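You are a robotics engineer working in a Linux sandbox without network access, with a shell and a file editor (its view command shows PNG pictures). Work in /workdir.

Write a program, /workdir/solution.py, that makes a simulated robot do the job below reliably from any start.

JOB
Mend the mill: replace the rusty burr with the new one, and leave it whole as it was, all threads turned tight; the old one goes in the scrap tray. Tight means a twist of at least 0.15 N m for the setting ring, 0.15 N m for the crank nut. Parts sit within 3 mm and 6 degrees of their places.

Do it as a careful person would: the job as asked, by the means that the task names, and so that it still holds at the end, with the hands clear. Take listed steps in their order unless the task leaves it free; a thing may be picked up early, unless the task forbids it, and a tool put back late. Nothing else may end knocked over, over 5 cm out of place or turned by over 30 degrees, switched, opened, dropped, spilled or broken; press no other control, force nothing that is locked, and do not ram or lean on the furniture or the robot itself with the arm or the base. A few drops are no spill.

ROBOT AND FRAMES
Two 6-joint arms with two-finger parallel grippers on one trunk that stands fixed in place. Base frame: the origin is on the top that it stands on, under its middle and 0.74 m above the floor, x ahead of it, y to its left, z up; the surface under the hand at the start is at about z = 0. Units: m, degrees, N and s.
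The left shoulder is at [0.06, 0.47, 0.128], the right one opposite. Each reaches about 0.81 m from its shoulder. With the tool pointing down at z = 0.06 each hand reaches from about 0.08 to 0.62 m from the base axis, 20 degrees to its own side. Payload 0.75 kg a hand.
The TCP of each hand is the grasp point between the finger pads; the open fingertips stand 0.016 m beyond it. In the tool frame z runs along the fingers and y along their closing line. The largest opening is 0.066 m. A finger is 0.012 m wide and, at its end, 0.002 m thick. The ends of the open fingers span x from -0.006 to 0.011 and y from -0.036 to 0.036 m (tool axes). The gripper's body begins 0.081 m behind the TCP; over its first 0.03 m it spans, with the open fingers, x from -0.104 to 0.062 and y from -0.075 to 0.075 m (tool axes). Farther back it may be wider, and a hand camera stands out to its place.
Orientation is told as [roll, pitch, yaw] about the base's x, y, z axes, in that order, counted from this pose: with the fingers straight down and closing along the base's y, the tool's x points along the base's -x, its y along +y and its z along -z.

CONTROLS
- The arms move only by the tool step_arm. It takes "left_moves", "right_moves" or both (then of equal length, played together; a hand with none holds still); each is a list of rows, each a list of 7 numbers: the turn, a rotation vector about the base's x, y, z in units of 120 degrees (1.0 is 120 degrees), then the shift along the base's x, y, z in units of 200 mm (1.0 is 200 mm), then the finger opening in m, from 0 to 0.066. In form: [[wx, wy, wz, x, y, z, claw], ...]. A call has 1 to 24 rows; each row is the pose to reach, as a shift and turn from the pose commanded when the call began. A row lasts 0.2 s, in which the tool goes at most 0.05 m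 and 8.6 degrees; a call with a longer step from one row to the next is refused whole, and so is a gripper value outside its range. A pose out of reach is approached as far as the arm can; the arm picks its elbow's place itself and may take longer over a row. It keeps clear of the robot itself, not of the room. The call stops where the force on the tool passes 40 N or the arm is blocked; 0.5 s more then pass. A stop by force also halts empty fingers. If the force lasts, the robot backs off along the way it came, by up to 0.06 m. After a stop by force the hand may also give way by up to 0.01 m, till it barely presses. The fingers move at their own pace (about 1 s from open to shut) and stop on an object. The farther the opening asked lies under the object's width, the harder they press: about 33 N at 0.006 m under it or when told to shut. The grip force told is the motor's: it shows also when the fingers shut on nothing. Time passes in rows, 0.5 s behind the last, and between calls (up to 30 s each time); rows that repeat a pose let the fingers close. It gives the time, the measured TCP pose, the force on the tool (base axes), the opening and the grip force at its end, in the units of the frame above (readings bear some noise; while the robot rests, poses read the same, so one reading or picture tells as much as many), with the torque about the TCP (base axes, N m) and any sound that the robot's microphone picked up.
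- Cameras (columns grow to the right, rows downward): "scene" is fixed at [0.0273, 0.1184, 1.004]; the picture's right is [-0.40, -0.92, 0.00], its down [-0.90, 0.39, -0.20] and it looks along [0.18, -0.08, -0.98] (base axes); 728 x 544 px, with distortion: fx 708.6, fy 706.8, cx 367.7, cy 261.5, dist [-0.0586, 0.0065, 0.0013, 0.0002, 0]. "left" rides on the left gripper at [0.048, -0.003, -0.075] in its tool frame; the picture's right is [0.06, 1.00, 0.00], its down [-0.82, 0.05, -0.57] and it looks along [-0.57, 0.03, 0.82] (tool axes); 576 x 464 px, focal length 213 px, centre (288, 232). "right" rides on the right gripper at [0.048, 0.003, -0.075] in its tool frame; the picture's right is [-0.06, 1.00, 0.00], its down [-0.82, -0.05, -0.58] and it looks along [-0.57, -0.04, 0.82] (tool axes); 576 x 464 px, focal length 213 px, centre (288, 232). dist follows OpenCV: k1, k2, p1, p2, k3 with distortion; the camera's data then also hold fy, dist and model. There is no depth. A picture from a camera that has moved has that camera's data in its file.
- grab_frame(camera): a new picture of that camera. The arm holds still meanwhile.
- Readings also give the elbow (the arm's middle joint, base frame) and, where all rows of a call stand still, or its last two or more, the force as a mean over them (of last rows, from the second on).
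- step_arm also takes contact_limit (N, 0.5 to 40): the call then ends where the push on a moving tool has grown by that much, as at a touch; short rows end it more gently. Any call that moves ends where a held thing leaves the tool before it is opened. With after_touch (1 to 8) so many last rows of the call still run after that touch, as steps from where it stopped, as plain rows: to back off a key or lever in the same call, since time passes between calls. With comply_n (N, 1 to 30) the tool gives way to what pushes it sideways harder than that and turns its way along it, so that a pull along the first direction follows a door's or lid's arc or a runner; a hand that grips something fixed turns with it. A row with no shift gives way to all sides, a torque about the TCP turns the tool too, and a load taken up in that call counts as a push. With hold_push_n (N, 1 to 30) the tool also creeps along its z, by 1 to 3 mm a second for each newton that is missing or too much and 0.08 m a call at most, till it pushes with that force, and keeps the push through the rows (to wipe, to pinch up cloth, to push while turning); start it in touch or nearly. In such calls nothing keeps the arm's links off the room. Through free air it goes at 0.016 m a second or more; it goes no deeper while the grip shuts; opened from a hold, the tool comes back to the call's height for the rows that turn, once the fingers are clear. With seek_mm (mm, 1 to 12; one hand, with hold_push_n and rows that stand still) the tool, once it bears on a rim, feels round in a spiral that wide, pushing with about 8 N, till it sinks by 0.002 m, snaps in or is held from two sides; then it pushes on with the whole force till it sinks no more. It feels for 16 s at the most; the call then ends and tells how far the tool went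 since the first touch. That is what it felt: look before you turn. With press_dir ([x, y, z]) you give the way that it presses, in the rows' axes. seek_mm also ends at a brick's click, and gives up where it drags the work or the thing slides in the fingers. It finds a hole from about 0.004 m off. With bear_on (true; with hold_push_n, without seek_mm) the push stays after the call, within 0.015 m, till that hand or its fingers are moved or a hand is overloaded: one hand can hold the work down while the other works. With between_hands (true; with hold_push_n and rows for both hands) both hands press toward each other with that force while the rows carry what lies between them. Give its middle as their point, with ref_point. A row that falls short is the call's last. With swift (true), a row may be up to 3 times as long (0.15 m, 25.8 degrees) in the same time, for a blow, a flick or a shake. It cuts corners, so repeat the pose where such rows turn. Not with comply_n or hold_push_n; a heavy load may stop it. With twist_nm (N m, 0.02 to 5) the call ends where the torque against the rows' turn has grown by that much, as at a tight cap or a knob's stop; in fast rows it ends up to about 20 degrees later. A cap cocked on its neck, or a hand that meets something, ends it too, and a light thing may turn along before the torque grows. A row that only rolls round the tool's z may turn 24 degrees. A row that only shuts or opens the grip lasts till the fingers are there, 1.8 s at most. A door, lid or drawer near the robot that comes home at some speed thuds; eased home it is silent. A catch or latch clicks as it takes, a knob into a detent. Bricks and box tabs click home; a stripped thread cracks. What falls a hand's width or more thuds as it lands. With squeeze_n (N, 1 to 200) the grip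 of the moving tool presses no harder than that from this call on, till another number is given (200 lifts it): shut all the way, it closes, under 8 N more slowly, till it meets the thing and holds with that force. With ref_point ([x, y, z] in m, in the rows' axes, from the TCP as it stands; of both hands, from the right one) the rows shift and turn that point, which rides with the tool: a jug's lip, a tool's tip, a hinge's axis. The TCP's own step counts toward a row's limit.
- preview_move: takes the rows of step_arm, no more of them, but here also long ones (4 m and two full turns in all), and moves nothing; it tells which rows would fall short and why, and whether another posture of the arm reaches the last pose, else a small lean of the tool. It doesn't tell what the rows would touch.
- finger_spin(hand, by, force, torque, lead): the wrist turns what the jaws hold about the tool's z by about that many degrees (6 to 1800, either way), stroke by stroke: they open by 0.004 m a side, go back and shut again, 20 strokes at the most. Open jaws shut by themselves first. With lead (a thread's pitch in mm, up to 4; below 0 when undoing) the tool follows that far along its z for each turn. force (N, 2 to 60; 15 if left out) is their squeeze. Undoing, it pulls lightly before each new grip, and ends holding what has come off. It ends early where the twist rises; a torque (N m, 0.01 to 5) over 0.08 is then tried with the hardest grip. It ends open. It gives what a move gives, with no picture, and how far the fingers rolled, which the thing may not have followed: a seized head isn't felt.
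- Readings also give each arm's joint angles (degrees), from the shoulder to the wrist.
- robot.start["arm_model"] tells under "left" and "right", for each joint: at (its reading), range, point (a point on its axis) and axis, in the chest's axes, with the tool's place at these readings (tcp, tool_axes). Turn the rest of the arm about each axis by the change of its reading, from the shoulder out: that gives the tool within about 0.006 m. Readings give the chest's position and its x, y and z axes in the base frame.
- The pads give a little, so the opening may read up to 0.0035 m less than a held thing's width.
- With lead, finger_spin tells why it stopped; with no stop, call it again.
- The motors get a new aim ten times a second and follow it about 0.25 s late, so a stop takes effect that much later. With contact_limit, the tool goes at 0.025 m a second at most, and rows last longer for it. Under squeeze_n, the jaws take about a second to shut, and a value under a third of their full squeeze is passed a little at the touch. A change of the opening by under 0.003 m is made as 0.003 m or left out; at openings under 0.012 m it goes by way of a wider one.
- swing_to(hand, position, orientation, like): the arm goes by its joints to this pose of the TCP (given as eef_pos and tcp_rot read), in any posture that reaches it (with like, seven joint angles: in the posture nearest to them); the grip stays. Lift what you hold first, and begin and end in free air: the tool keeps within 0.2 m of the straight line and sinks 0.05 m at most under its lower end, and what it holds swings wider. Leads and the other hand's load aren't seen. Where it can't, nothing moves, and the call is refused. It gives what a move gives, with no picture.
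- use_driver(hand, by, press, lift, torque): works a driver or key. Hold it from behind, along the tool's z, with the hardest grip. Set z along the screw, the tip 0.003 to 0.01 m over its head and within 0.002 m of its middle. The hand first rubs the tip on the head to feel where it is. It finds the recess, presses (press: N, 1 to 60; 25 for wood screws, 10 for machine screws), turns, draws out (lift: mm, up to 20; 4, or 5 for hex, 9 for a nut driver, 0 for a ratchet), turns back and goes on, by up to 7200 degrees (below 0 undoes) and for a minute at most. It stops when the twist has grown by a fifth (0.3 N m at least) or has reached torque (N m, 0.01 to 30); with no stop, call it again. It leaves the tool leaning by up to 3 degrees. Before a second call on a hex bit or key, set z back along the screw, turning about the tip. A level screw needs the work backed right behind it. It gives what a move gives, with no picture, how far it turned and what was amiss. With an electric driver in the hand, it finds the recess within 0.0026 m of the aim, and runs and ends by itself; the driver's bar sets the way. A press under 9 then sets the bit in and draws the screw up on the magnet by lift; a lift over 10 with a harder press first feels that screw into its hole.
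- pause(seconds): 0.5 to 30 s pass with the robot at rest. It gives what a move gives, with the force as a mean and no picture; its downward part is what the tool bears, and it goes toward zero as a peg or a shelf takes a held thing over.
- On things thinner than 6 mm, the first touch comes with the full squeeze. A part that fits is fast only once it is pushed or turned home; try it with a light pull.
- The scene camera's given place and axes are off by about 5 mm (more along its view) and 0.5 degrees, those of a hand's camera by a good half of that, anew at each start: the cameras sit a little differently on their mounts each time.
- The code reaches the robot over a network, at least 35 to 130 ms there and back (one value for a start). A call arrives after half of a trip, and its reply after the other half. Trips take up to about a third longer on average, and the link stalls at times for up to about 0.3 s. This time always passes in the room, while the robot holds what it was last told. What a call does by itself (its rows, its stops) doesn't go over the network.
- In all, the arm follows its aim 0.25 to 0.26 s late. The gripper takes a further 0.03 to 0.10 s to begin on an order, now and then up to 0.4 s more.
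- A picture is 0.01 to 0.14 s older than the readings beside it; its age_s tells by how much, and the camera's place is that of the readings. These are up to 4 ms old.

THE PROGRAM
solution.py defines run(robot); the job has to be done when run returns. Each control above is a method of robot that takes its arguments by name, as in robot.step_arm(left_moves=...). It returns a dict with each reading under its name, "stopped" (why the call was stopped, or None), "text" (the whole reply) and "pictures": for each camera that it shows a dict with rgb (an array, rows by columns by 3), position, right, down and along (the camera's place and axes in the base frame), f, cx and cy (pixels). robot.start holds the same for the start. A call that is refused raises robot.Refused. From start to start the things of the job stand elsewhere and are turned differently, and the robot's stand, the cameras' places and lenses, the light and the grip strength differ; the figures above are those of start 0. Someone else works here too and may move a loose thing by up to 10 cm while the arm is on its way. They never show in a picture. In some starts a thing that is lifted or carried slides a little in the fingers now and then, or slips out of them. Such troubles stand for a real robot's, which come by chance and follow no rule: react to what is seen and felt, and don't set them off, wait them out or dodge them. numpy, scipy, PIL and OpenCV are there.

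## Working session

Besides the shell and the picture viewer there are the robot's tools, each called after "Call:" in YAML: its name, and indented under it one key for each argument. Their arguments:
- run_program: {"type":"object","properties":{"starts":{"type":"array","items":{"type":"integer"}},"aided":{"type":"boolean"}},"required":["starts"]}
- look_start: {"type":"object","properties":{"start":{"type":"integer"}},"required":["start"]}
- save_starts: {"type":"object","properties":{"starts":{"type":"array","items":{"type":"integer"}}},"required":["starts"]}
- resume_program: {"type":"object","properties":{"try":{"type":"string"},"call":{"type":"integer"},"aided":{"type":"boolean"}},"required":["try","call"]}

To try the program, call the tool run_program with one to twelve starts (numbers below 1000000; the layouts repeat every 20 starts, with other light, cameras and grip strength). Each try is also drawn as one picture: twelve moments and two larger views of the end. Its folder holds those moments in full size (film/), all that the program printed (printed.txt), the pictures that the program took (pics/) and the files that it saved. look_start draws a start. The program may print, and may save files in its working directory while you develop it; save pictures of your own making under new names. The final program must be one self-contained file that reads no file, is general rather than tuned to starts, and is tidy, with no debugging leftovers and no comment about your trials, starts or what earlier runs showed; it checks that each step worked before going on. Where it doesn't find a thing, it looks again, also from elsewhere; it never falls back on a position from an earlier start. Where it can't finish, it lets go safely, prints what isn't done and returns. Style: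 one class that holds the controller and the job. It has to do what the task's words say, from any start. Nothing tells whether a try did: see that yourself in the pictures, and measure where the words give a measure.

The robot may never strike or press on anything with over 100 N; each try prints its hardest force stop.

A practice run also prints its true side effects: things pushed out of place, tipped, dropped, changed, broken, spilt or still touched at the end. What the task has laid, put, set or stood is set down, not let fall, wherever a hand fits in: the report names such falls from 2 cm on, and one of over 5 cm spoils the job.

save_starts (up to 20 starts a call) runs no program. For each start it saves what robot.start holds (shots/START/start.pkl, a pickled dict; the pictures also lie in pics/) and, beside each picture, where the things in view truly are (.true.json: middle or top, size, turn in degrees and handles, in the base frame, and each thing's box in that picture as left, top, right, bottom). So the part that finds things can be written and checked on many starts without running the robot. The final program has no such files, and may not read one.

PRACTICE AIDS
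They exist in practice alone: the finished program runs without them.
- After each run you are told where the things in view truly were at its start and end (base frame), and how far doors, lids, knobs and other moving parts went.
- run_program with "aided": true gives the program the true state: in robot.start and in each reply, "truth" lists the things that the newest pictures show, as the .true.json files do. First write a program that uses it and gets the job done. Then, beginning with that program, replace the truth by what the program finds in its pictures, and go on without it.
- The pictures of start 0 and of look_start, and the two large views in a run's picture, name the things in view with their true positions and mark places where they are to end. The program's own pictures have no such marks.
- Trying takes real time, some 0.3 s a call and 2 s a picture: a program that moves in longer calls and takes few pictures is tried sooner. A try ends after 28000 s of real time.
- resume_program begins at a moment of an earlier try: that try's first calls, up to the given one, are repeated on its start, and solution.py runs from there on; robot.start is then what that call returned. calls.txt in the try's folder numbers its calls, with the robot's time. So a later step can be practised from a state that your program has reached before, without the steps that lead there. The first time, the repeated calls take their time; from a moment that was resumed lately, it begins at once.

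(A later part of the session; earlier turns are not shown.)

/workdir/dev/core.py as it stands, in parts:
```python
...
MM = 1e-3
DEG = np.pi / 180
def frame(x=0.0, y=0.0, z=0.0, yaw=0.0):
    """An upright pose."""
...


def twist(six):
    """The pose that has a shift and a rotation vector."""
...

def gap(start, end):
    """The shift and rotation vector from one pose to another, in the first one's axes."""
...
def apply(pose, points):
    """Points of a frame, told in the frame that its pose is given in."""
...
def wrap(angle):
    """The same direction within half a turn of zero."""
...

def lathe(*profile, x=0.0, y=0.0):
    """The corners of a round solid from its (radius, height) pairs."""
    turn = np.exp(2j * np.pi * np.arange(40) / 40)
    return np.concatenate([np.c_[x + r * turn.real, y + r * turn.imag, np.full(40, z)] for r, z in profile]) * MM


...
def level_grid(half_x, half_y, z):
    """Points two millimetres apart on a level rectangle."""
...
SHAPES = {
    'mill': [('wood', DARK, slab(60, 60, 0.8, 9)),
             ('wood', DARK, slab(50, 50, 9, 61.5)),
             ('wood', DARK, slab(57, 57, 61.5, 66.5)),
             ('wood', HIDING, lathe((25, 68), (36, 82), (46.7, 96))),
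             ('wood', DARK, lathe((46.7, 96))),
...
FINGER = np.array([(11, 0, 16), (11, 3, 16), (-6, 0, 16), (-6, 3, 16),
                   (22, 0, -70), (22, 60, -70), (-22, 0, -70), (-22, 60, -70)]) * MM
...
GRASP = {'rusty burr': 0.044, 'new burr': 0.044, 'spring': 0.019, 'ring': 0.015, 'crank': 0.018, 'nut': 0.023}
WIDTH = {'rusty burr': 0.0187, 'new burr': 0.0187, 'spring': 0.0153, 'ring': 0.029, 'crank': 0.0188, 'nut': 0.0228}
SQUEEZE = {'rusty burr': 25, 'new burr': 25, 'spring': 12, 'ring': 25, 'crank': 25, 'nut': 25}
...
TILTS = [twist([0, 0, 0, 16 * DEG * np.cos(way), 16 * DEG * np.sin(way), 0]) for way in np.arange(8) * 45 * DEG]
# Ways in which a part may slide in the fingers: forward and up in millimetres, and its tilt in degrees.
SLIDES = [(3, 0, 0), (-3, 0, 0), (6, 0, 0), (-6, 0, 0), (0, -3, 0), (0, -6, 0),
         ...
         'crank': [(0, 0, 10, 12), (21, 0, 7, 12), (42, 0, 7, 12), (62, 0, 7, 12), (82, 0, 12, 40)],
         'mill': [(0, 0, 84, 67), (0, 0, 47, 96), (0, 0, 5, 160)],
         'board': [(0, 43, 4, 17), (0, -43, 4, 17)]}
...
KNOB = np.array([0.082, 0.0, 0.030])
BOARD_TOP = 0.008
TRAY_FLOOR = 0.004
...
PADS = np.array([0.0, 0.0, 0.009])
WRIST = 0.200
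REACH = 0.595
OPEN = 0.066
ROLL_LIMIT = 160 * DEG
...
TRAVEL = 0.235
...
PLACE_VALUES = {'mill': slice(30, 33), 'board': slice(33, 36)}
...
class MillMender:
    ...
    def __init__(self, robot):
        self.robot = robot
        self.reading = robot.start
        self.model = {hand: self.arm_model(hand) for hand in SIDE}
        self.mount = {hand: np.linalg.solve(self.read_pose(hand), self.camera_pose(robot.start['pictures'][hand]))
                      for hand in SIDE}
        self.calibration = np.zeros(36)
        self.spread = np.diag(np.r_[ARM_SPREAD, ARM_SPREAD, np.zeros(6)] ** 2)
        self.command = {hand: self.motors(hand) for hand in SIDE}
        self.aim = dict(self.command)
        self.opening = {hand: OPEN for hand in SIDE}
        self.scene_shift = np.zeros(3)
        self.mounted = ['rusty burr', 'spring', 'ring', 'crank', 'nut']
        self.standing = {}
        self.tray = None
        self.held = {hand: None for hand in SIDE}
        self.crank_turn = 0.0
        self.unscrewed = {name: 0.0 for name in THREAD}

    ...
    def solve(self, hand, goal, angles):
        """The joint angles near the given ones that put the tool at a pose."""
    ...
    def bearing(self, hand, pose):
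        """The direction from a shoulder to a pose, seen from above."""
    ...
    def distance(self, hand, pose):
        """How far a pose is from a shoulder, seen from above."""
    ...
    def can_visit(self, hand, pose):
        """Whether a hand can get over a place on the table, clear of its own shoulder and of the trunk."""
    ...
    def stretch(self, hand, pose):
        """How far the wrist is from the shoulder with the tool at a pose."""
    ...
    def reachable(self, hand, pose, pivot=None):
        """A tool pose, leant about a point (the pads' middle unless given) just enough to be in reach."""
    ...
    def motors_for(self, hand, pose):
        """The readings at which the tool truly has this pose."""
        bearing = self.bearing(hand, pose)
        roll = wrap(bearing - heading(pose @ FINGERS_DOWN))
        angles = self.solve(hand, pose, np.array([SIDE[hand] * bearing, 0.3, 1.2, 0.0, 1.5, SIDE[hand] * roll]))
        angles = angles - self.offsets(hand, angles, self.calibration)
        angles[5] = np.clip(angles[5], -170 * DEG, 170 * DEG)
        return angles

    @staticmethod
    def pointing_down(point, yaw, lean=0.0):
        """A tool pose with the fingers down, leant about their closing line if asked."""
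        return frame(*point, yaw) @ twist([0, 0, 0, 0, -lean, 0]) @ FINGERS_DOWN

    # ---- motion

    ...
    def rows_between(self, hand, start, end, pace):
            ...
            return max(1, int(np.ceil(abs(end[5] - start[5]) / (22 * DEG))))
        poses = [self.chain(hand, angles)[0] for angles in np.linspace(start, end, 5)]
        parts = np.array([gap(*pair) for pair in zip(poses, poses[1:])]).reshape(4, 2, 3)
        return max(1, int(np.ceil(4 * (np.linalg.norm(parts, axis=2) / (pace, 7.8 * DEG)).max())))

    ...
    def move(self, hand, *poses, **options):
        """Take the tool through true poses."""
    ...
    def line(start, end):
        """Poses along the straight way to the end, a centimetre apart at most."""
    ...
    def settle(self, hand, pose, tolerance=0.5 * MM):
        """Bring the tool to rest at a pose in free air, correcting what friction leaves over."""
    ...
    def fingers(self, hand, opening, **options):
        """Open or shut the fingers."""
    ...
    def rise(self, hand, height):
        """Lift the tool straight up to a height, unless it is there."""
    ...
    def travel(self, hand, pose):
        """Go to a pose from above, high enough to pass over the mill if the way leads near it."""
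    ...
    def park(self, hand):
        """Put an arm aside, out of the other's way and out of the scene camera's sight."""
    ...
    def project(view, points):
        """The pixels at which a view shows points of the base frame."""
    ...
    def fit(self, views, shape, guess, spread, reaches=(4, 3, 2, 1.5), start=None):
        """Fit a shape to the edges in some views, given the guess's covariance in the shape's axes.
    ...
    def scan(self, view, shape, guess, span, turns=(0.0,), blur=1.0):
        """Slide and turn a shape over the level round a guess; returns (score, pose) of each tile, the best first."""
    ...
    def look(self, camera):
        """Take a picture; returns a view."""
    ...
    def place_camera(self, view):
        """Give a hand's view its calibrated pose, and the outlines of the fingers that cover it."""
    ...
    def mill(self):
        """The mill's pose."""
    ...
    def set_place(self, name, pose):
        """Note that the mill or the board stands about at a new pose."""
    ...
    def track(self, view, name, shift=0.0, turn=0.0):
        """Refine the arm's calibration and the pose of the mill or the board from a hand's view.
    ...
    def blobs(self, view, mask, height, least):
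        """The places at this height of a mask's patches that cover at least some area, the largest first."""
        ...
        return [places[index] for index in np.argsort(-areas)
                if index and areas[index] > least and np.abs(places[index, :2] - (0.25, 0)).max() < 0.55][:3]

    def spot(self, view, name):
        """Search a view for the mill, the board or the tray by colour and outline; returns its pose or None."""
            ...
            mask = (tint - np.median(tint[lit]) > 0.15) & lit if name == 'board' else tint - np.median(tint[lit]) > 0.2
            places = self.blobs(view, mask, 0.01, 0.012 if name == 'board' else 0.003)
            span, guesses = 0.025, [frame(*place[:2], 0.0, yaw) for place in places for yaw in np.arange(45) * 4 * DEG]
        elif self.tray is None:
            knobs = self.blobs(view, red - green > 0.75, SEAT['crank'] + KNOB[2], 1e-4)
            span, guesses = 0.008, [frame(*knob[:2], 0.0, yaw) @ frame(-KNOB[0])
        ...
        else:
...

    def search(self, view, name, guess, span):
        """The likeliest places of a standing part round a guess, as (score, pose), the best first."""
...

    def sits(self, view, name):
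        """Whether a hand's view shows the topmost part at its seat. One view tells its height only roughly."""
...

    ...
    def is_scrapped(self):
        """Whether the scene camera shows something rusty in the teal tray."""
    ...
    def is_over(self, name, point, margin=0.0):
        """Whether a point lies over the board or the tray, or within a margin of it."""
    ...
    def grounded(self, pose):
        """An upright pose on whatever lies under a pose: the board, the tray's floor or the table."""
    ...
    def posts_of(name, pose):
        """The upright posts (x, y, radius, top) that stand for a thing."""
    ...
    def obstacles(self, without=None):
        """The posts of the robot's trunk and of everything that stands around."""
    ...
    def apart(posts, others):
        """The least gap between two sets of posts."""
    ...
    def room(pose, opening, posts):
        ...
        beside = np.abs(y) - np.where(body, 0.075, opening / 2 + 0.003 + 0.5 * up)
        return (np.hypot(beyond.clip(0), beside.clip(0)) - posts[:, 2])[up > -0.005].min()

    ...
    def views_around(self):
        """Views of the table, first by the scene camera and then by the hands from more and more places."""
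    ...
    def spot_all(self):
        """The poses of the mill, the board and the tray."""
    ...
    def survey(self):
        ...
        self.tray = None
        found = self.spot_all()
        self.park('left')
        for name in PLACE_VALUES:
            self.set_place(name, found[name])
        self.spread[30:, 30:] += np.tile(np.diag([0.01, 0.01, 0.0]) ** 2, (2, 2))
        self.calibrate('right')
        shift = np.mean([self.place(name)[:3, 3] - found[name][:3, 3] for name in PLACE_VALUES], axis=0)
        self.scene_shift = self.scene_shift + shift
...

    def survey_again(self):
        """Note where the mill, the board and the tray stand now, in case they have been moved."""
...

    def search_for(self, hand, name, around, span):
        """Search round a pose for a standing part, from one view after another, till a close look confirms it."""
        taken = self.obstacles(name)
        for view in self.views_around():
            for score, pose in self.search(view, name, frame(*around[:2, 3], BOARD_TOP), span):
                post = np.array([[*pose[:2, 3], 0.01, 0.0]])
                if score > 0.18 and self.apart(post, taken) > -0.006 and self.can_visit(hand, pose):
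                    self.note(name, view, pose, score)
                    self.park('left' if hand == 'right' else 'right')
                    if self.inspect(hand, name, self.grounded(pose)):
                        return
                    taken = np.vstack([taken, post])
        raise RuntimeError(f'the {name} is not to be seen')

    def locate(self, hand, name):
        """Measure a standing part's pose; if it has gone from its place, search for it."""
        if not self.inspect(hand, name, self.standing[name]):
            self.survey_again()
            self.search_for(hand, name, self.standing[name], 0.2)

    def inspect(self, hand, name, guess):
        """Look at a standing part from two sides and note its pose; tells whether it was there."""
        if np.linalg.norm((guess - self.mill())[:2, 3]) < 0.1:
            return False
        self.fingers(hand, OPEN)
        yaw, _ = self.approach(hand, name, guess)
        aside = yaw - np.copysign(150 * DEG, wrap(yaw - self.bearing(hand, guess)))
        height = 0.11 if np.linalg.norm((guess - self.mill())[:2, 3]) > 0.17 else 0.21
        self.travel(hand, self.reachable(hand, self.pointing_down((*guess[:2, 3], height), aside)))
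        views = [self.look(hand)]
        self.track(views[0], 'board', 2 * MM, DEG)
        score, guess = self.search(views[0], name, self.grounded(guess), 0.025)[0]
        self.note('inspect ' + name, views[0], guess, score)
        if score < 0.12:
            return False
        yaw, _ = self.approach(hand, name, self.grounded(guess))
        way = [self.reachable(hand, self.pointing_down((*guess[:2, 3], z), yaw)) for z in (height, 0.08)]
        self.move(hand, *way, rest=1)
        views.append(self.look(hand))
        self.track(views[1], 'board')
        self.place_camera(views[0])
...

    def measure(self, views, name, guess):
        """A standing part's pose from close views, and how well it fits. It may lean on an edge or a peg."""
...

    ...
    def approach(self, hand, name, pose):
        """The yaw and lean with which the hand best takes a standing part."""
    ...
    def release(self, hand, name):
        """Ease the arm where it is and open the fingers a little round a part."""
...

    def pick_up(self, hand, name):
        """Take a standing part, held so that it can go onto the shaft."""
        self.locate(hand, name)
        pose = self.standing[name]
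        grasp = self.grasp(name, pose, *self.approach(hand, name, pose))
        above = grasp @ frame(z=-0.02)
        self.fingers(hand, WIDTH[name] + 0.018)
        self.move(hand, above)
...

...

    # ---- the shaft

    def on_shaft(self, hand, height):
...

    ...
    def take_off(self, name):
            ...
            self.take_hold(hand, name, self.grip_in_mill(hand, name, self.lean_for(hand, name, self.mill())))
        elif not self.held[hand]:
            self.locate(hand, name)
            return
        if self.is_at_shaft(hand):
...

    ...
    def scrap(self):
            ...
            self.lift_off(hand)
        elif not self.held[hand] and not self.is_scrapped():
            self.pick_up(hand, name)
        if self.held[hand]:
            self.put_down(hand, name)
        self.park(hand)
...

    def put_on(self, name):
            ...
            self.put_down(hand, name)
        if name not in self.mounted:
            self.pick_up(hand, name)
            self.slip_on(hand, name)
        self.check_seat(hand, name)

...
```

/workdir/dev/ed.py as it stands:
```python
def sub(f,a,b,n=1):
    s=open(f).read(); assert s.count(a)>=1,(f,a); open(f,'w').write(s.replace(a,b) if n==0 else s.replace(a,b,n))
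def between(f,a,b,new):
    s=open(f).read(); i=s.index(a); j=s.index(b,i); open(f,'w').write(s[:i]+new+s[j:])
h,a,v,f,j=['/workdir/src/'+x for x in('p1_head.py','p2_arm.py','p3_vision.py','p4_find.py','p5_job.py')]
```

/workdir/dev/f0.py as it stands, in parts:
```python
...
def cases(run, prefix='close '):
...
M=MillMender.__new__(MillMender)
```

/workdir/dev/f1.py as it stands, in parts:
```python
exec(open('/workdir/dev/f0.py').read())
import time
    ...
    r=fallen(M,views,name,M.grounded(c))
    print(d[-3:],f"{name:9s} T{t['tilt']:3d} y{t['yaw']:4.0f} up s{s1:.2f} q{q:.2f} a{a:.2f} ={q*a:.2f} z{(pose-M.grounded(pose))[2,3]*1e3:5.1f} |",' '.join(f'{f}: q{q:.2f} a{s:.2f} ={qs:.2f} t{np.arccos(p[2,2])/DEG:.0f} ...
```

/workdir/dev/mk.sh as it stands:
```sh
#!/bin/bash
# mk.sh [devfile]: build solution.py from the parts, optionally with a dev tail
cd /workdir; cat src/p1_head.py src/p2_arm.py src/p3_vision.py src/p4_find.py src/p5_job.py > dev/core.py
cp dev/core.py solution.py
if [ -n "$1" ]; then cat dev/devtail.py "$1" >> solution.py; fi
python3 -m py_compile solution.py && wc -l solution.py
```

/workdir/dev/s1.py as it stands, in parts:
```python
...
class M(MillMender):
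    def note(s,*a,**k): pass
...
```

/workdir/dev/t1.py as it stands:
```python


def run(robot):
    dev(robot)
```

```bash
cd /workdir; python3 - <<'E'
exec(open('/workdir/dev/ed.py').read())
sub(h,'''def lathe(''','''def tilt_of(pose):
    """How far a pose's z axis is from pointing up."""
    return np.arccos(np.clip(pose[2, 2], -1.0, 1.0))


def lathe(''')
sub(h,'''# Ways in which a part may slide in the fingers''','''# Ways in which a part may lie after a fall: its turn about its x and its y axis in degrees.
FALLS = {'rusty burr': [(0, 101)], 'new burr': [(0, 101)], 'spring': [(0, 90)], 'ring': [],
         'crank': [(78, 0), (-78, 0)], 'nut': [(0, 71), (0, 90), (0, 180)]}
FALLEN = 40 * DEG
# A fallen part is turned by so much at a time. The hand's body allows more than half of that as a forward slant.
MOST_TURN = 86 * DEG
FORWARD_SHARE = 0.57
COIL_PITCH = 2.6 * MM
# Ways in which a part may slide in the fingers''')
sub(h,"""'mill': [(0, 0, 84, 67), (0, 0, 47, 96), (0, 0, 5, 160)],""",
"""'mill': [(0, 0, 64, 67), (0, 0, 47, 96), (0, 0, 5, 160)] + [(x, y, 29, 67) for x in (-39, 39) for y in (-39, 39)],""")
sub(a,"""        self.tray = None
""","""        self.tray = None
        self.backdrop = None
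""")
sub(a,"""np.linspace(start, end, 5)]
        parts = np.array([gap(*pair) for pair in zip(poses, poses[1:])]).reshape(4, 2, 3)
        return max(1, int(np.ceil(4 * (np.linalg.norm""","""np.linspace(start, end, 17)]
        parts = np.array([gap(*pair) for pair in zip(poses, poses[1:])]).reshape(16, 2, 3)
        return max(1, int(np.ceil(16 * (np.linalg.norm""")
sub(a,'''    @staticmethod
    def pointing_down(''','''    def is_easy(self, hand, pose):
        """Whether an arm takes a slanted tool pose well within its joints' ranges, and with the wrist bent."""
        if not 0.22 < self.stretch(hand, pose) < REACH or self.distance(hand, pose @ frame(z=-WRIST)) < 0.15:
            return False
        swivel, bend, roll = self.motors_for(hand, pose)[3:]
        return abs(swivel) < 80 * DEG and 25 * DEG < bend < 118 * DEG and abs(roll) < ROLL_LIMIT

    @staticmethod
    def pointing_down(''')
# vision
sub(f,"""                if index and areas[index] > least and np.abs(places[index, :2] - (0.25, 0)).max() < 0.55][:3]""",
      """                if index and areas[index] > least and np.abs(places[index, :2] - (0.25, 0)).max() < 0.55]""")
sub(f,"places = self.blobs(view, mask, 0.01, 0.012 if name == 'board' else 0.003)","places = self.blobs(view, mask, 0.01, 0.012 if name == 'board' else 0.003)[:3]")
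sub(f,"SEAT['crank'] + KNOB[2], 1e-4)","SEAT['crank'] + KNOB[2], 1e-4)[:3]")
sub(f,'''    def sits(''','''    def changes(self, view):
        """The places on the table where the scene camera shows something else than at first."""
        change = np.log((cv2.blur(view['image'], (3, 3)) + 15) / (cv2.blur(self.backdrop, (3, 3)) + 15))
        mask = np.abs(change - np.median(change, (0, 1))).max(2) > 0.15
        return [frame(*place) for place in self.blobs(view, mask, 0.012, 0.8e-4)]

    def merit(self, views, shape, pose, quality):
        """A score by which fits of different shapes compare; one that sinks into the ground counts for little."""
        agreement = np.mean([self.scan(view, shape, pose, 1 * MM)[0][0] for view in views])
        sunk = max(0.0, (self.grounded(pose) - pose)[2, 3])
        return quality * agreement * np.exp(-(sunk / 0.005) ** 2)

    def fit_fallen(self, views, name, place):
        """The best fit of a part that lies on its side or on its head round a place, as (merit, pose)."""
        spread = np.diag([2 * MM, 2 * MM, 1.5 * MM, 3 * DEG, 3 * DEG, 8 * DEG]) ** 2
        span, blur = (0.05, 2.0) if name == 'crank' else (0.025, 1.4)
        results = [(0.0, place)]
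        for roll, pitch in FALLS[name]:
            stance = twist([0, 0, 0, roll * DEG, pitch * DEG, 0])
            low, high = np.percentile(apply(stance, self.corners(name)), (0, 100), axis=0)
            stance = frame(*-(low + high)[:2] / 2, -low[2]) @ stance
            shape = [(name, contrast, apply(stance, corners)) for _, contrast, corners in SHAPES[name]]
            turns = np.arange(0, 360 if pitch < 180 else 1, 15) * DEG
            for view in views:
                for _, start in self.scan(view, shape, place, span, turns, blur)[:4]:
                    pose, quality, _ = self.fit(views, shape, start, spread, (6, 4, 3, 2, 1.5))
                    if name == 'spring':
                        pose = max(pose, pose @ frame(yaw=np.pi / 2), key=lambda way: self.stripes(views[-1], way))
                    results.append((self.merit(views, shape, pose, quality), pose @ stance))
        return max(results, key=lambda result: result[0])

    def stripes(self, view, pose):
        """How clearly coils show across a pose's x axis; a lying spring's outline alone is all but square."""
        grid = level_grid(24, 24, 48) / 4
        grey = cv2.remap(view['image'], self.project(view, apply(pose, grid))[None].astype(np.float32), None,
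                         cv2.INTER_LINEAR)[0].mean(1)
        ways = np.exp(1j * np.arange(-20, 21, 5) * DEG)
        waves = np.exp(2j * np.pi / COIL_PITCH * np.c_[ways.real, ways.imag] @ grid[:, :2].T)
        return np.abs(waves @ (grey - grey.mean())).max()

    @staticmethod
    def corners(name):
        """All corners of a part."""
        return np.concatenate([corners for _, _, corners in SHAPES[name]])

    def sits(''')
# job
sub(j,"[up > -0.005].min()","[up > -0.005].min(initial=1.0)")
sub(j,"""        found = self.spot_all()
        self.park('left')
        for name in PLACE_VALUES:
            self.set_place(name, found[name])
""","""        found = self.spot_all()
        self.park('left')
        self.park('right')
        self.backdrop = self.look('scene')['image']
        for name in PLACE_VALUES:
            self.set_place(name, found[name])
""")
between(j,'    def search_for(','    def measure(','''    def search_for(self, hand, name, around, span):
        """Search round a pose for a part, from one view after another, till a close look confirms it."""
        taken = self.obstacles(name)
        for view in self.views_around():
            found = self.search(view, name, frame(*around[:2, 3], BOARD_TOP), span)
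            places = [pose for score, pose in found if score > 0.18]
            if view['camera'] == 'scene':
                places += sorted(self.changes(view), key=lambda pose: np.linalg.norm((pose - around)[:2, 3]))
            for pose in places:
                post = np.array([[*pose[:2, 3], 0.01, 0.0]])
                if self.apart(post, taken) > -0.006 and self.can_visit(hand, pose):
                    self.note(name, view, pose, 0)
                    self.park('left' if hand == 'right' else 'right')
                    if self.inspect(hand, name, self.grounded(pose)):
                        return
                    taken = np.vstack([taken, post])
        raise RuntimeError(f'the {name} is not to be seen')

    def locate(self, hand, name):
        """Measure the pose of a loose part; if it has gone from its place, search for it."""
        if not self.inspect(hand, name, self.standing[name]):
            self.survey_again()
            self.search_for(hand, name, self.standing[name], 0.2)

    def inspect(self, hand, name, guess):
        """Look at a loose part from two sides and note its pose, standing or fallen; tells whether it was there."""
        place, from_mill = self.grounded(guess), np.linalg.norm((guess - self.mill())[:2, 3])
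        if from_mill < 0.065:
            return False
        self.fingers(hand, OPEN)
        yaw, _ = self.approach(hand, name, place)
        aside = yaw - np.copysign(150 * DEG, wrap(yaw - self.bearing(hand, place)))
        height = 0.11 if from_mill > 0.17 else 0.21
        self.travel(hand, self.reachable(hand, self.pointing_down((*place[:2, 3], height), aside)))
        views = [self.look(hand)]
        self.track(views[0], 'board', 2 * MM, DEG)
        score, guess = self.search(views[0], name, place, 0.025)[0]
        self.note('inspect ' + name, views[0], guess, score)
        guess = self.grounded(guess) if score > 0.12 else place
        yaw, _ = self.approach(hand, name, guess)
        way = [self.reachable(hand, self.pointing_down((*guess[:2, 3], z), yaw)) for z in (height, 0.12, 0.08)]
        lowest = [way[0]] + [pose for pose in way[1:] if self.room(pose, OPEN, self.obstacles(name)) > 0.004]
        self.move(hand, way[0], lowest[-1], rest=1)
        views.append(self.look(hand))
        self.track(views[1], 'board')
        self.place_camera(views[0])
        pose, quality = self.measure(views, name, guess)
        merit = self.merit(views, SHAPES[name], pose, quality)
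        other_merit, other = self.fit_fallen(views, name, place)
        self.note('inspected ' + name, views[1], pose, quality, views=views, merit=merit, fallen=other_merit, tilt=tilt_of(other) / DEG)
        if other_merit > max(0.18, 1.1 * merit):
            self.standing[name] = other
        elif score > 0.12 and quality > 0.35:
            self.standing[name] = pose
        else:
            return False
        return True

''')
sub(j,'''    def pick_up(self, hand, name):
        """Take a standing part, held so that it can go onto the shaft."""
        self.locate(hand, name)
        pose = self.standing[name]
        grasp = self.grasp(name, pose, *self.approach(hand, name, pose))
        above''','''    def pick_up(self, hand, name):
        """Take a part that stands where it was last measured, held so that it can go onto the shaft."""
        pose = self.standing[name]
        grasp = self.grasp(name, pose, *self.approach(hand, name, pose))
        if self.room(grasp, WIDTH[name] + 0.018, self.posts_of('mill', self.mill())) < -0.003:
            raise RuntimeError(f'the {name} stands too close to the mill')
        above''')
sub(j,'''    # ---- the shaft
''','''    # ---- parts that have fallen over

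    def slanted_grips(self, hand, name, pose, margin):
        """The ways to grip a fallen part with room to spare, as (tool pose, turn toward upright that it allows).

        The fingers point toward the part's foot at a slant; the last ways are straight down and allow no turn.
        """
        handle = apply(pose, KNOB if name == 'crank' else np.array([0, 0, GRASP[name] - 0.008]))
        ground, posts = self.grounded(frame(*handle))[2, 3], self.obstacles(name)
        lying = tilt_of(pose) < np.pi - FALLEN
        yaws = [np.arctan2(-pose[1, 2], -pose[0, 2])] if lying else np.arange(12) * 30 * DEG
        ways = [] if name == 'rusty burr' else [(yaw, min(tilt_of(pose), MOST_TURN)) for yaw in yaws]
        for yaw, turn in ways + [(yaw + back, 0.0) for yaw in yaws for back in (0.0, np.pi)]:
            grasp = self.pointing_down(handle, yaw, FORWARD_SHARE * turn) @ frame(*-PADS)
            grasp[2, 3] += max(0.0, ground + 0.0025 - apply(grasp, FINGER[:4])[:, 2].min())
            if self.room(grasp, WIDTH[name] + 0.022, posts) > margin and self.is_easy(hand, grasp):
                yield grasp, turn

    def landing(self, name, in_hand, place, lean):
        """The tool pose at which a part that it holds, or else a fingertip, comes down on a place."""
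        pose = place @ self.pointing_down((0, 0, 0), 0.0, lean)
        lowest = apply(pose, np.vstack([apply(in_hand, self.corners(name)), FINGER[:4]]))[:, 2].min()
        return frame(z=place[2, 3] - lowest) @ pose

    def turning_spot(self, hand, name, in_hand, lean):
        """The tool pose that sets a part on the board at a lean, with the most room, and ready for its next grip."""
        posts, spots = self.obstacles(name), []
        for point in apply(self.place('board'), level_grid(10, 7, 1) * 8):
            for yaw in np.arange(12) * 30 * DEG:
                tool = self.landing(name, in_hand, frame(*point, yaw), lean)
                own = self.posts_of(name, tool @ in_hand)
                if all(self.is_over('board', post, -0.025) for post in own):
                    spots.append((min(self.apart(own, posts), self.room(tool, WIDTH[name] + 0.022, posts)), tool))
        for room, tool in sorted(spots, key=lambda spot: -spot[0]):
            pose = tool @ in_hand
            if room > 0.004 and self.is_easy(hand, tool) and (
                    tilt_of(pose) < FALLEN or any(turn for _, turn in self.slanted_grips(hand, name, pose, 0.01))):
                return tool
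        raise RuntimeError(f'the board has no room to turn the {name}')

    def slant_to(self, hand, pose):
        """Go to a slanted pose: over its place with the fingers down, then slant, and sink to just above it."""
        upright = self.pointing_down((*pose[:2, 3], 0.12), np.arctan2(-pose[0, 1], pose[1, 1]))
        if np.linalg.norm((pose - self.mill())[:2, 3]) < 0.16:
            upright[2, 3] = TRAVEL
        self.travel(hand, self.reachable(hand, upright))
        high, low = (self.reachable(hand, frame(z=rise) @ pose) for rise in (upright[2, 3] - pose[2, 3], 0.015))
        self.move(hand, *self.line(self.tool(hand), high), *self.line(high, low)[::-2][::-1])
        self.settle(hand, low, 1 * MM)

    def turn_over(self, hand, name):
        """Set a fallen part on the board up to a quarter turn nearer upright, or the rusty burr in the tray.

        Where the hand has no room to slant, the part is only moved to where there is.
        """
        grasp, turn = next(self.slanted_grips(hand, name, self.standing[name], 0.001), (None, 0.0))
        if grasp is None:
            raise RuntimeError(f'the hand has no room to grip the fallen {name}')
        in_hand = np.linalg.solve(grasp, self.standing[name])
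        if name == 'rusty burr':
            end = self.landing(name, in_hand, frame(*self.tray[:2, 3], TRAY_FLOOR, self.bearing(hand, self.tray)), 0.0)
        else:
            end = self.turning_spot(hand, name, in_hand, (FORWARD_SHARE - 1) * turn)
        self.note('turn over', None, self.standing[name], 0, turn=turn / DEG, grasp=np.degrees(self.motors_for(hand, grasp)), end=np.degrees(self.motors_for(hand, end)))
        self.fingers(hand, WIDTH[name] + 0.022)
        self.slant_to(hand, grasp)
        self.move(hand, *self.line(self.tool(hand), grasp), pace=0.005)
        self.settle(hand, grasp, 1 * MM)
        self.fingers(hand, 0.0, squeeze_n=SQUEEZE[name])
        self.note('gripped', None, None, 0, hand=hand)
        if self.reading[hand + '_width'] < 0.008:
            raise RuntimeError(f'the fallen {name} is not between the fingers')
        self.slant_to(hand, end)
        self.move(hand, *self.line(self.tool(hand), end), pace=0.004)
        self.settle(hand, end, 1 * MM)
        self.note('landed', None, end @ in_hand, 0, hand=hand)
        self.standing[name] = end @ in_hand
        self.release(hand, name)
        self.rise(hand, 0.12)

    def stand_up(self, hand, name):
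        """Find a loose part and see to it that it stands upright."""
        for _ in range(6):
            self.locate(hand, name)
            if tilt_of(self.standing[name]) < FALLEN:
                return
            self.turn_over(hand, name)
        raise RuntimeError(f'the {name} does not stand')

    # ---- the shaft
''')
sub(j,"""        elif not self.held[hand]:
            self.locate(hand, name)
            return""","""        elif not self.held[hand]:
            self.stand_up(hand, name)
            return""")
sub(j,"""        if score < 0.12:
            self.locate(hand, name)
""","""        if score < 0.12:
            self.stand_up(hand, name)
""")
sub(j,"""        elif not self.held[hand] and not self.is_scrapped():
            self.pick_up(hand, name)
""","""        elif not self.held[hand] and not self.is_scrapped():
            self.locate(hand, name)
            (self.pick_up if tilt_of(self.standing[name]) < FALLEN else self.turn_over)(hand, name)
""")
sub(j,"""        if name not in self.mounted:
            self.pick_up(hand, name)
""","""        if name not in self.mounted:
            self.stand_up(hand, name)
            self.pick_up(hand, name)
""")
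E
dev/mk.sh dev/t1.py
cat > dev/f3.py <<'E'
exec(open('/workdir/dev/f0.py').read())
# classification on recorded inspections, and on empty places
rng=np.random.default_rng(0)
M.note=lambda *a,**k:None
for run,prefix in ((sys.argv[1],sys.argv[2]+' '),):
  for d,name,views,t,n in cases(run,prefix):
    if t is None or len(views)<2: continue
    M.calibration=n['cal']; M.tray=frame(9,9)
    c=frame(*(np.array(t['centre'][:2])+rng.normal(0,0.004,2)),0,t['yaw']*DEG)
    place=M.grounded(c@frame(-0.042*(name=='crank' and t['tilt']<30)))
    def judge(place):
        s,g=M.search(views[0],name,place,0.025)[0]
        pose,q=M.measure(views,name,M.grounded(g) if s>0.12 else place); m=M.merit(views,SHAPES[name],pose,q)
        om,o=M.fit_fallen(views,name,place)
        return ('F%3.0f'%(tilt_of(o)/DEG) if om>max(.18,1.1*m) else 'up  ' if s>.12 and q>.35 else 'none'),f's{s:.2f} q{q:.2f} m{m:.2f} fallen {om:.2f} ratio {om/max(m,1e-3):.2f} y{np.arctan2(o[1,2],o[0,2])/DEG%180:.0f}'
    a=judge(place); out=f"{name:9s}".replace(' b','_b')+f" T{t['tilt']:03d} {d[-3:]} {a[0]} {a[1]}"
    if len(sys.argv)>3:
        others=np.array([x['centre'][:2] for x in views[1]['truth'] if 'centre' in x and 'board' not in x['name']])
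        for _ in range(50):
            w=rng.uniform(0,7); e=frame(*(c[:2,3]+rng.uniform(.05,.08)*np.array([np.cos(w),np.sin(w)])),0,w)
            if np.linalg.norm(others-e[:2,3],axis=1).min()>(0.06 if name!='crank' else .07): break
        b=judge(M.grounded(e)); out+=f' || empty {b[0]} {b[1]}'
    print(out)
E
(python3 dev/f3.py 048 close e | sort > /tmp/o1) & (python3 dev/f3.py 046 inspected | sort > /tmp/o2); wait; cat /tmp/o1 | cut -c1-150; echo; awk '{print $1,$4}' /tmp/o2 | sort | uniq -c; sort -k11,11nr /tmp/o2 | head -8
```

```text
1819 solution.py
crank     T000 101 up   s0.60 q0.68 m0.42 fallen 0.11 ratio 0.26 y178 || empty none s0.08 q0.15 m0.01 fallen 0.17 ratio 33.21 y171
crank     T000 108 up   s0.69 q0.77 m0.62 fallen 0.10 ratio 0.16 y136 || empty none s0.01 q0.06 m0.00 fallen 0.10 ratio 53.50 y14
crank     T000 109 up   s0.72 q0.68 m0.52 fallen 0.11 ratio 0.21 y137 || empty none s0.01 q0.03 m0.00 fallen 0.05 ratio 22.91 y126
crank     T000 110 up   s0.56 q0.72 m0.52 fallen 0.11 ratio 0.20 y91 || empty none s0.00 q0.00 m0.00 fallen 0.02 ratio 24.40 y2
crank     T005 106 up   s0.62 q0.73 m0.49 fallen 0.09 ratio 0.18 y108 || empty none s0.01 q0.01 m0.00 fallen 0.06 ratio 55.12 y111
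crank     T009 103 up   s0.53 q0.63 m0.36 fallen 0.16 ratio 0.46 y7 || empty none s0.04 q0.09 m0.00 fallen 0.11 ratio 113.19 y88
crank     T053 104 F 69 s0.12 q0.34 m0.13 fallen 0.25 ratio 1.86 y113 || empty none s0.00 q0.03 m0.00 fallen 0.11 ratio 107.90 y144
crank     T078 100 F 81 s0.08 q0.16 m0.04 fallen 0.35 ratio 9.87 y18 || empty none s0.02 q0.00 m0.00 fallen 0.07 ratio 74.63 y87
crank     T078 111 none s0.03 q0.02 m0.00 fallen 0.17 ratio 124.95 y133 || empty none s0.00 q0.02 m0.00 fallen 0.07 ratio 73.14 y127
crank     T078 113 F 81 s0.08 q0.19 m0.03 fallen 0.32 ratio 9.50 y108 || empty none s0.00 q0.02 m0.00 fallen 0.09 ratio 90.29 y111
crank     T078 115 F 78 s0.16 q0.23 m0.07 fallen 0.22 ratio 3.22 y172 || empty none s0.00 q0.03 m0.00 fallen 0.07 ratio 73.44 y178
crank     T078 119 F 79 s0.14 q0.37 m0.14 fallen 0.25 ratio 1.80 y13 || empty none s0.02 q0.05 m0.01 fallen 0.10 ratio 19.14 y17
new_burr  T000 100 up   s0.48 q0.70 m0.40 fallen 0.09 ratio 0.23 y87 || empty none s0.04 q0.04 m0.00 fallen 0.05 ratio 16.55 y171
new_burr  T000 103 up   s0.53 q0.79 m0.55 fallen 0.09 ratio 0.16 y75 || empty none s0.07 q0.22 m0.02 fallen 0.15 ratio 6.24 y179
new_burr  T000 104 up   s0.54 q0.80 m0.50 fallen 0.06 ratio 0.12 y58 || empty none s0.04 q0.11 m0.01 fallen 0.04 ratio 4.64 y20
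new_burr  T000 106 up   s0.56 q0.76 m0.48 fallen 0.07 ratio 0.14 y55 || empty none s0.15 q0.31 m0.06 fallen 0.17 ratio 2.66 y149
new_burr  T000 108 up   s0.41 q0.74 m0.45 fallen 0.06 ratio 0.14 y117 || empty F 95 s0.03 q0.06 m0.00 fallen 0.23 ratio 72.23 y14
new_burr  T000 110 up   s0.57 q0.69 m0.42 fallen 0.06 ratio 0.14 y55 || empty none s0.01 q0.04 m0.00 fallen 0.03 ratio 15.23 y73
new_burr  T000 111 up   s0.39 q0.59 m0.34 fallen 0.05 ratio 0.15 y169 || empty none s0.01 q0.02 m0.00 fallen 0.03 ratio 27.03 y95
new_burr  T000 113 up   s0.71 q0.76 m0.51 fallen 0.07 ratio 0.13 y48 || empty none s0.02 q0.09 m0.01 fallen 0.02 ratio 3.50 y59
new_burr  T000 115 up   s0.45 q0.73 m0.46 fallen 0.09 ratio 0.19 y94 || empty none s0.36 q0.21 m0.05 fallen 0.01 ratio 0.28 y91
new_burr  T000 119 up   s0.27 q0.68 m0.34 fallen 0.08 ratio 0.24 y170 || empty none s0.09 q0.00 m0.00 fallen 0.03 ratio 34.35 y41
new_burr  T023 109 up   s0.30 q0.39 m0.21 fallen 0.11 ratio 0.51 y177 || empty none s0.05 q0.03 m0.00 fallen 0.02 ratio 17.03 y141
new_burr  T101 101 F 99 s0.06 q0.27 m0.03 fallen 0.39 ratio 11.46 y47 || empty none s0.06 q0.01 m0.00 fallen 0.04 ratio 37.80 y143
nut       T000 111 up   s0.41 q0.77 m0.46 fallen 0.36 ratio 0.78 y173 || empty none s0.00 q0.00 m0.00 fallen 0.00 ratio 0.33 y10
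nut       T071 100 F 70 s0.26 q0.39 m0.13 fallen 0.56 ratio 4.44 y10 || empty none s0.01 q0.00 m0.00 fallen 0.00 ratio 0.23 y93
nut       T071 110 F 71 s0.21 q0.38 m0.16 fallen 0.57 ratio 3.60 y140 || empty none s0.00 q0.00 m0.00 fallen 0.00 ratio 0.10 y166
nut       T072 115 F 71 s0.19 q0.37 m0.13 fallen 0.47 ratio 3.66 y51 || empty none s0.02 q0.02 m0.00 fallen 0.02 ratio 14.01 y53
nut       T072 119 F 73 s0.23 q0.36 m0.14 fallen 0.73 ratio 5.05 y178 || empty none s0.02 q0.12 m0.01 fallen 0.04 ratio 2.93 y76
nut       T140 108 F178 s0.23 q0.25 m0.06 fallen 0.30 ratio 5.01 y172 || empty none s0.00 q0.00 m0.00 fallen 0.01 ratio 14.43 y163
nut       T180 101 F179 s0.79 q0.78 m0.16 fallen 0.64 ratio 4.14 y39 || empty none s0.00 q0.00 m0.00 fallen 0.01 ratio 10.34 y103
nut       T180 104 F178 s0.67 q0.69 m0.27 fallen 0.59 ratio 2.19 y62 || empty none s0.00 q0.01 m0.00 fallen 0.00 ratio 2.83 y106
nut       T180 106 F180 s0.62 q0.82 m0.23 fallen 0.55 ratio 2.42 y137 || empty none s0.10 q0.21 m0.01 fallen 0.10 ratio 8.60 y54
nut       T180 109 F178 s0.81 q0.61 m0.32 fallen 0.54 ratio 1.71 y90 || empty none s0.10 q0.22 m0.05 fallen 0.13 ratio 2.55 y27
nut       T180 113 none s0.00 q0.06 m0.00 fallen 0.00 ratio 2.63 y167 || empty none s0.00 q0.00 m0.00 fallen 0.00 ratio 1.21 y137
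ring      T000 100 up   s0.67 q0.73 m0.56 fallen 0.00 ratio 0.00 y0 || empty none s0.00 q0.00 m0.00 fallen 0.00 ratio 0.00 y0
ring      T000 101 up   s0.65 q0.86 m0.66 fallen 0.00 ratio 0.00 y0 || empty none s0.00 q0.00 m0.00 fallen 0.00 ratio 0.00 y0
ring      T000 104 up   s0.52 q0.74 m0.49 fallen 0.00 ratio 0.00 y0 || empty none s0.01 q0.15 m0.01 fallen 0.00 ratio 0.00 y0
ring      T000 108 up   s0.61 q0.74 m0.52 fallen 0.00 ratio 0.00 y0 || empty none s0.01 q0.00 m0.00 fallen 0.00 ratio 0.00 y0
ring      T000 109 up   s0.70 q0.78 m0.60 fallen 0.00 ratio 0.00 y0 || empty none s0.02 q0.07 m0.01 fallen 0.00 ratio 0.00 y0
ring      T000 110 up   s0.60 q0.78 m0.54 fallen 0.00 ratio 0.00 y0 || empty none s0.01 q0.00 m0.00 fallen 0.00 ratio 0.00 y0
ring      T000 115 up   s0.75 q0.84 m0.63 fallen 0.00 ratio 0.00 y0 || empty none s0.01 q0.00 m0.00 fallen 0.00 ratio 0.00 y0
ring      T000 119 up   s0.66 q0.78 m0.61 fallen 0.00 ratio 0.00 y0 || empty none s0.05 q0.11 m0.01 fallen 0.00 ratio 0.00 y0
ring      T021 103 up   s0.67 q0.71 m0.53 fallen 0.00 ratio 0.00 y0 || empty none s0.01 q0.00 m0.00 fallen 0.00 ratio 0.00 y0
ring      T024 106 up   s0.49 q0.62 m0.45 fallen 0.00 ratio 0.00 y0 || empty none s0.01 q0.16 m0.00 fallen 0.00 ratio 0.00 y0
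ring      T180 111 up   s0.43 q0.76 m0.52 fallen 0.00 ratio 0.00 y0 || empty none s0.00 q0.06 m0.00 fallen 0.00 ratio 0.00 y0
spring    T000 101 up   s0.43 q0.66 m0.36 fallen 0.24 ratio 0.66 y45 || empty none s0.04 q0.15 m0.02 fallen 0.01 ratio 0.62 y124
spring    T000 103 up   s0.26 q0.69 m0.31 fallen 0.09 ratio 0.29 y38 || empty none s0.03 q0.06 m0.00 fallen 0.05 ratio 14.29 y88
spring    T000 104 up   s0.38 q0.65 m0.37 fallen 0.16 ratio 0.44 y134 || empty none s0.09 q0.26 m0.02 fallen 0.07 ratio 3.91 y80
spring    T000 109 up   s0.39 q0.68 m0.34 fallen 0.17 ratio 0.51 y145 || empty none s0.02 q0.12 m0.00 fallen 0.04 ratio 35.13 y177
spring    T000 113 up   s0.40 q0.46 m0.25 fallen 0.21 ratio 0.86 y146 || empty none s0.04 q0.06 m0.00 fallen 0.03 ratio 9.53 y110
spring    T000 115 up   s0.38 q0.68 m0.39 fallen 0.18 ratio 0.48 y87 || empty none s0.00 q0.00 m0.00 fallen 0.02 ratio 17.68 y178
spring    T090 100 F 91 s0.14 q0.55 m0.06 fallen 0.35 ratio 5.45 y103 || empty none s0.01 q0.07 m0.00 fallen 0.02 ratio 18.97 y146
spring    T090 106 F 90 s0.26 q0.59 m0.20 fallen 0.32 ratio 1.59 y141 || empty none s0.04 q0.00 m0.00 fallen 0.01 ratio 7.25 y16
spring    T090 108 F 90 s0.15 q0.54 m0.16 fallen 0.25 ratio 1.57 y22 || empty none s0.03 q0.23 m0.02 fallen 0.05 ratio 2.60 y121
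spring    T090 110 up   s0.20 q0.48 m0.15 fallen 0.17 ratio 1.14 y133 || empty none s0.02 q0.12 m0.02 fallen 0.01 ratio 0.44 y113
spring    T090 119 F 90 s0.16 q0.46 m0.13 fallen 0.22 ratio 1.74 y91 || empty none s0.01 q0.00 m0.00 fallen 0.01 ratio 6.65 y154
spring    T180 111 up   s0.33 q0.70 m0.42 fallen 0.16 ratio 0.39 y176 || empty none s0.08 q0.10 m0.02 fallen 0.06 ratio 3.46 y88

     12 crank up
      3 new_burr none
     23 new_burr up
     12 nut up
     14 ring up
     12 spring up
spring    T000 138 up   s0.27 q0.48 m0.24 fallen 0.16 ratio 0.64 y147
spring    T000 197 up   s0.41 q0.65 m0.30 fallen 0.19 ratio 0.64 y164
nut       T000 138 up   s0.58 q0.76 m0.56 fallen 0.33 ratio 0.60 y23
new_burr  T000 103 none s0.01 q0.34 m0.10 fallen 0.06 ratio 0.59 y133
spring    T000 117 up   s0.34 q0.64 m0.30 fallen 0.18 ratio 0.58 y175
spring    T000 124 up   s0.31 q0.59 m0.28 fallen 0.16 ratio 0.58 y175
spring    T000 130 up   s0.37 q0.63 m0.35 fallen 0.20 ratio 0.58 y166
nut       T000 103 up   s0.66 q0.83 m0.61 fallen 0.35 ratio 0.57 y22
```

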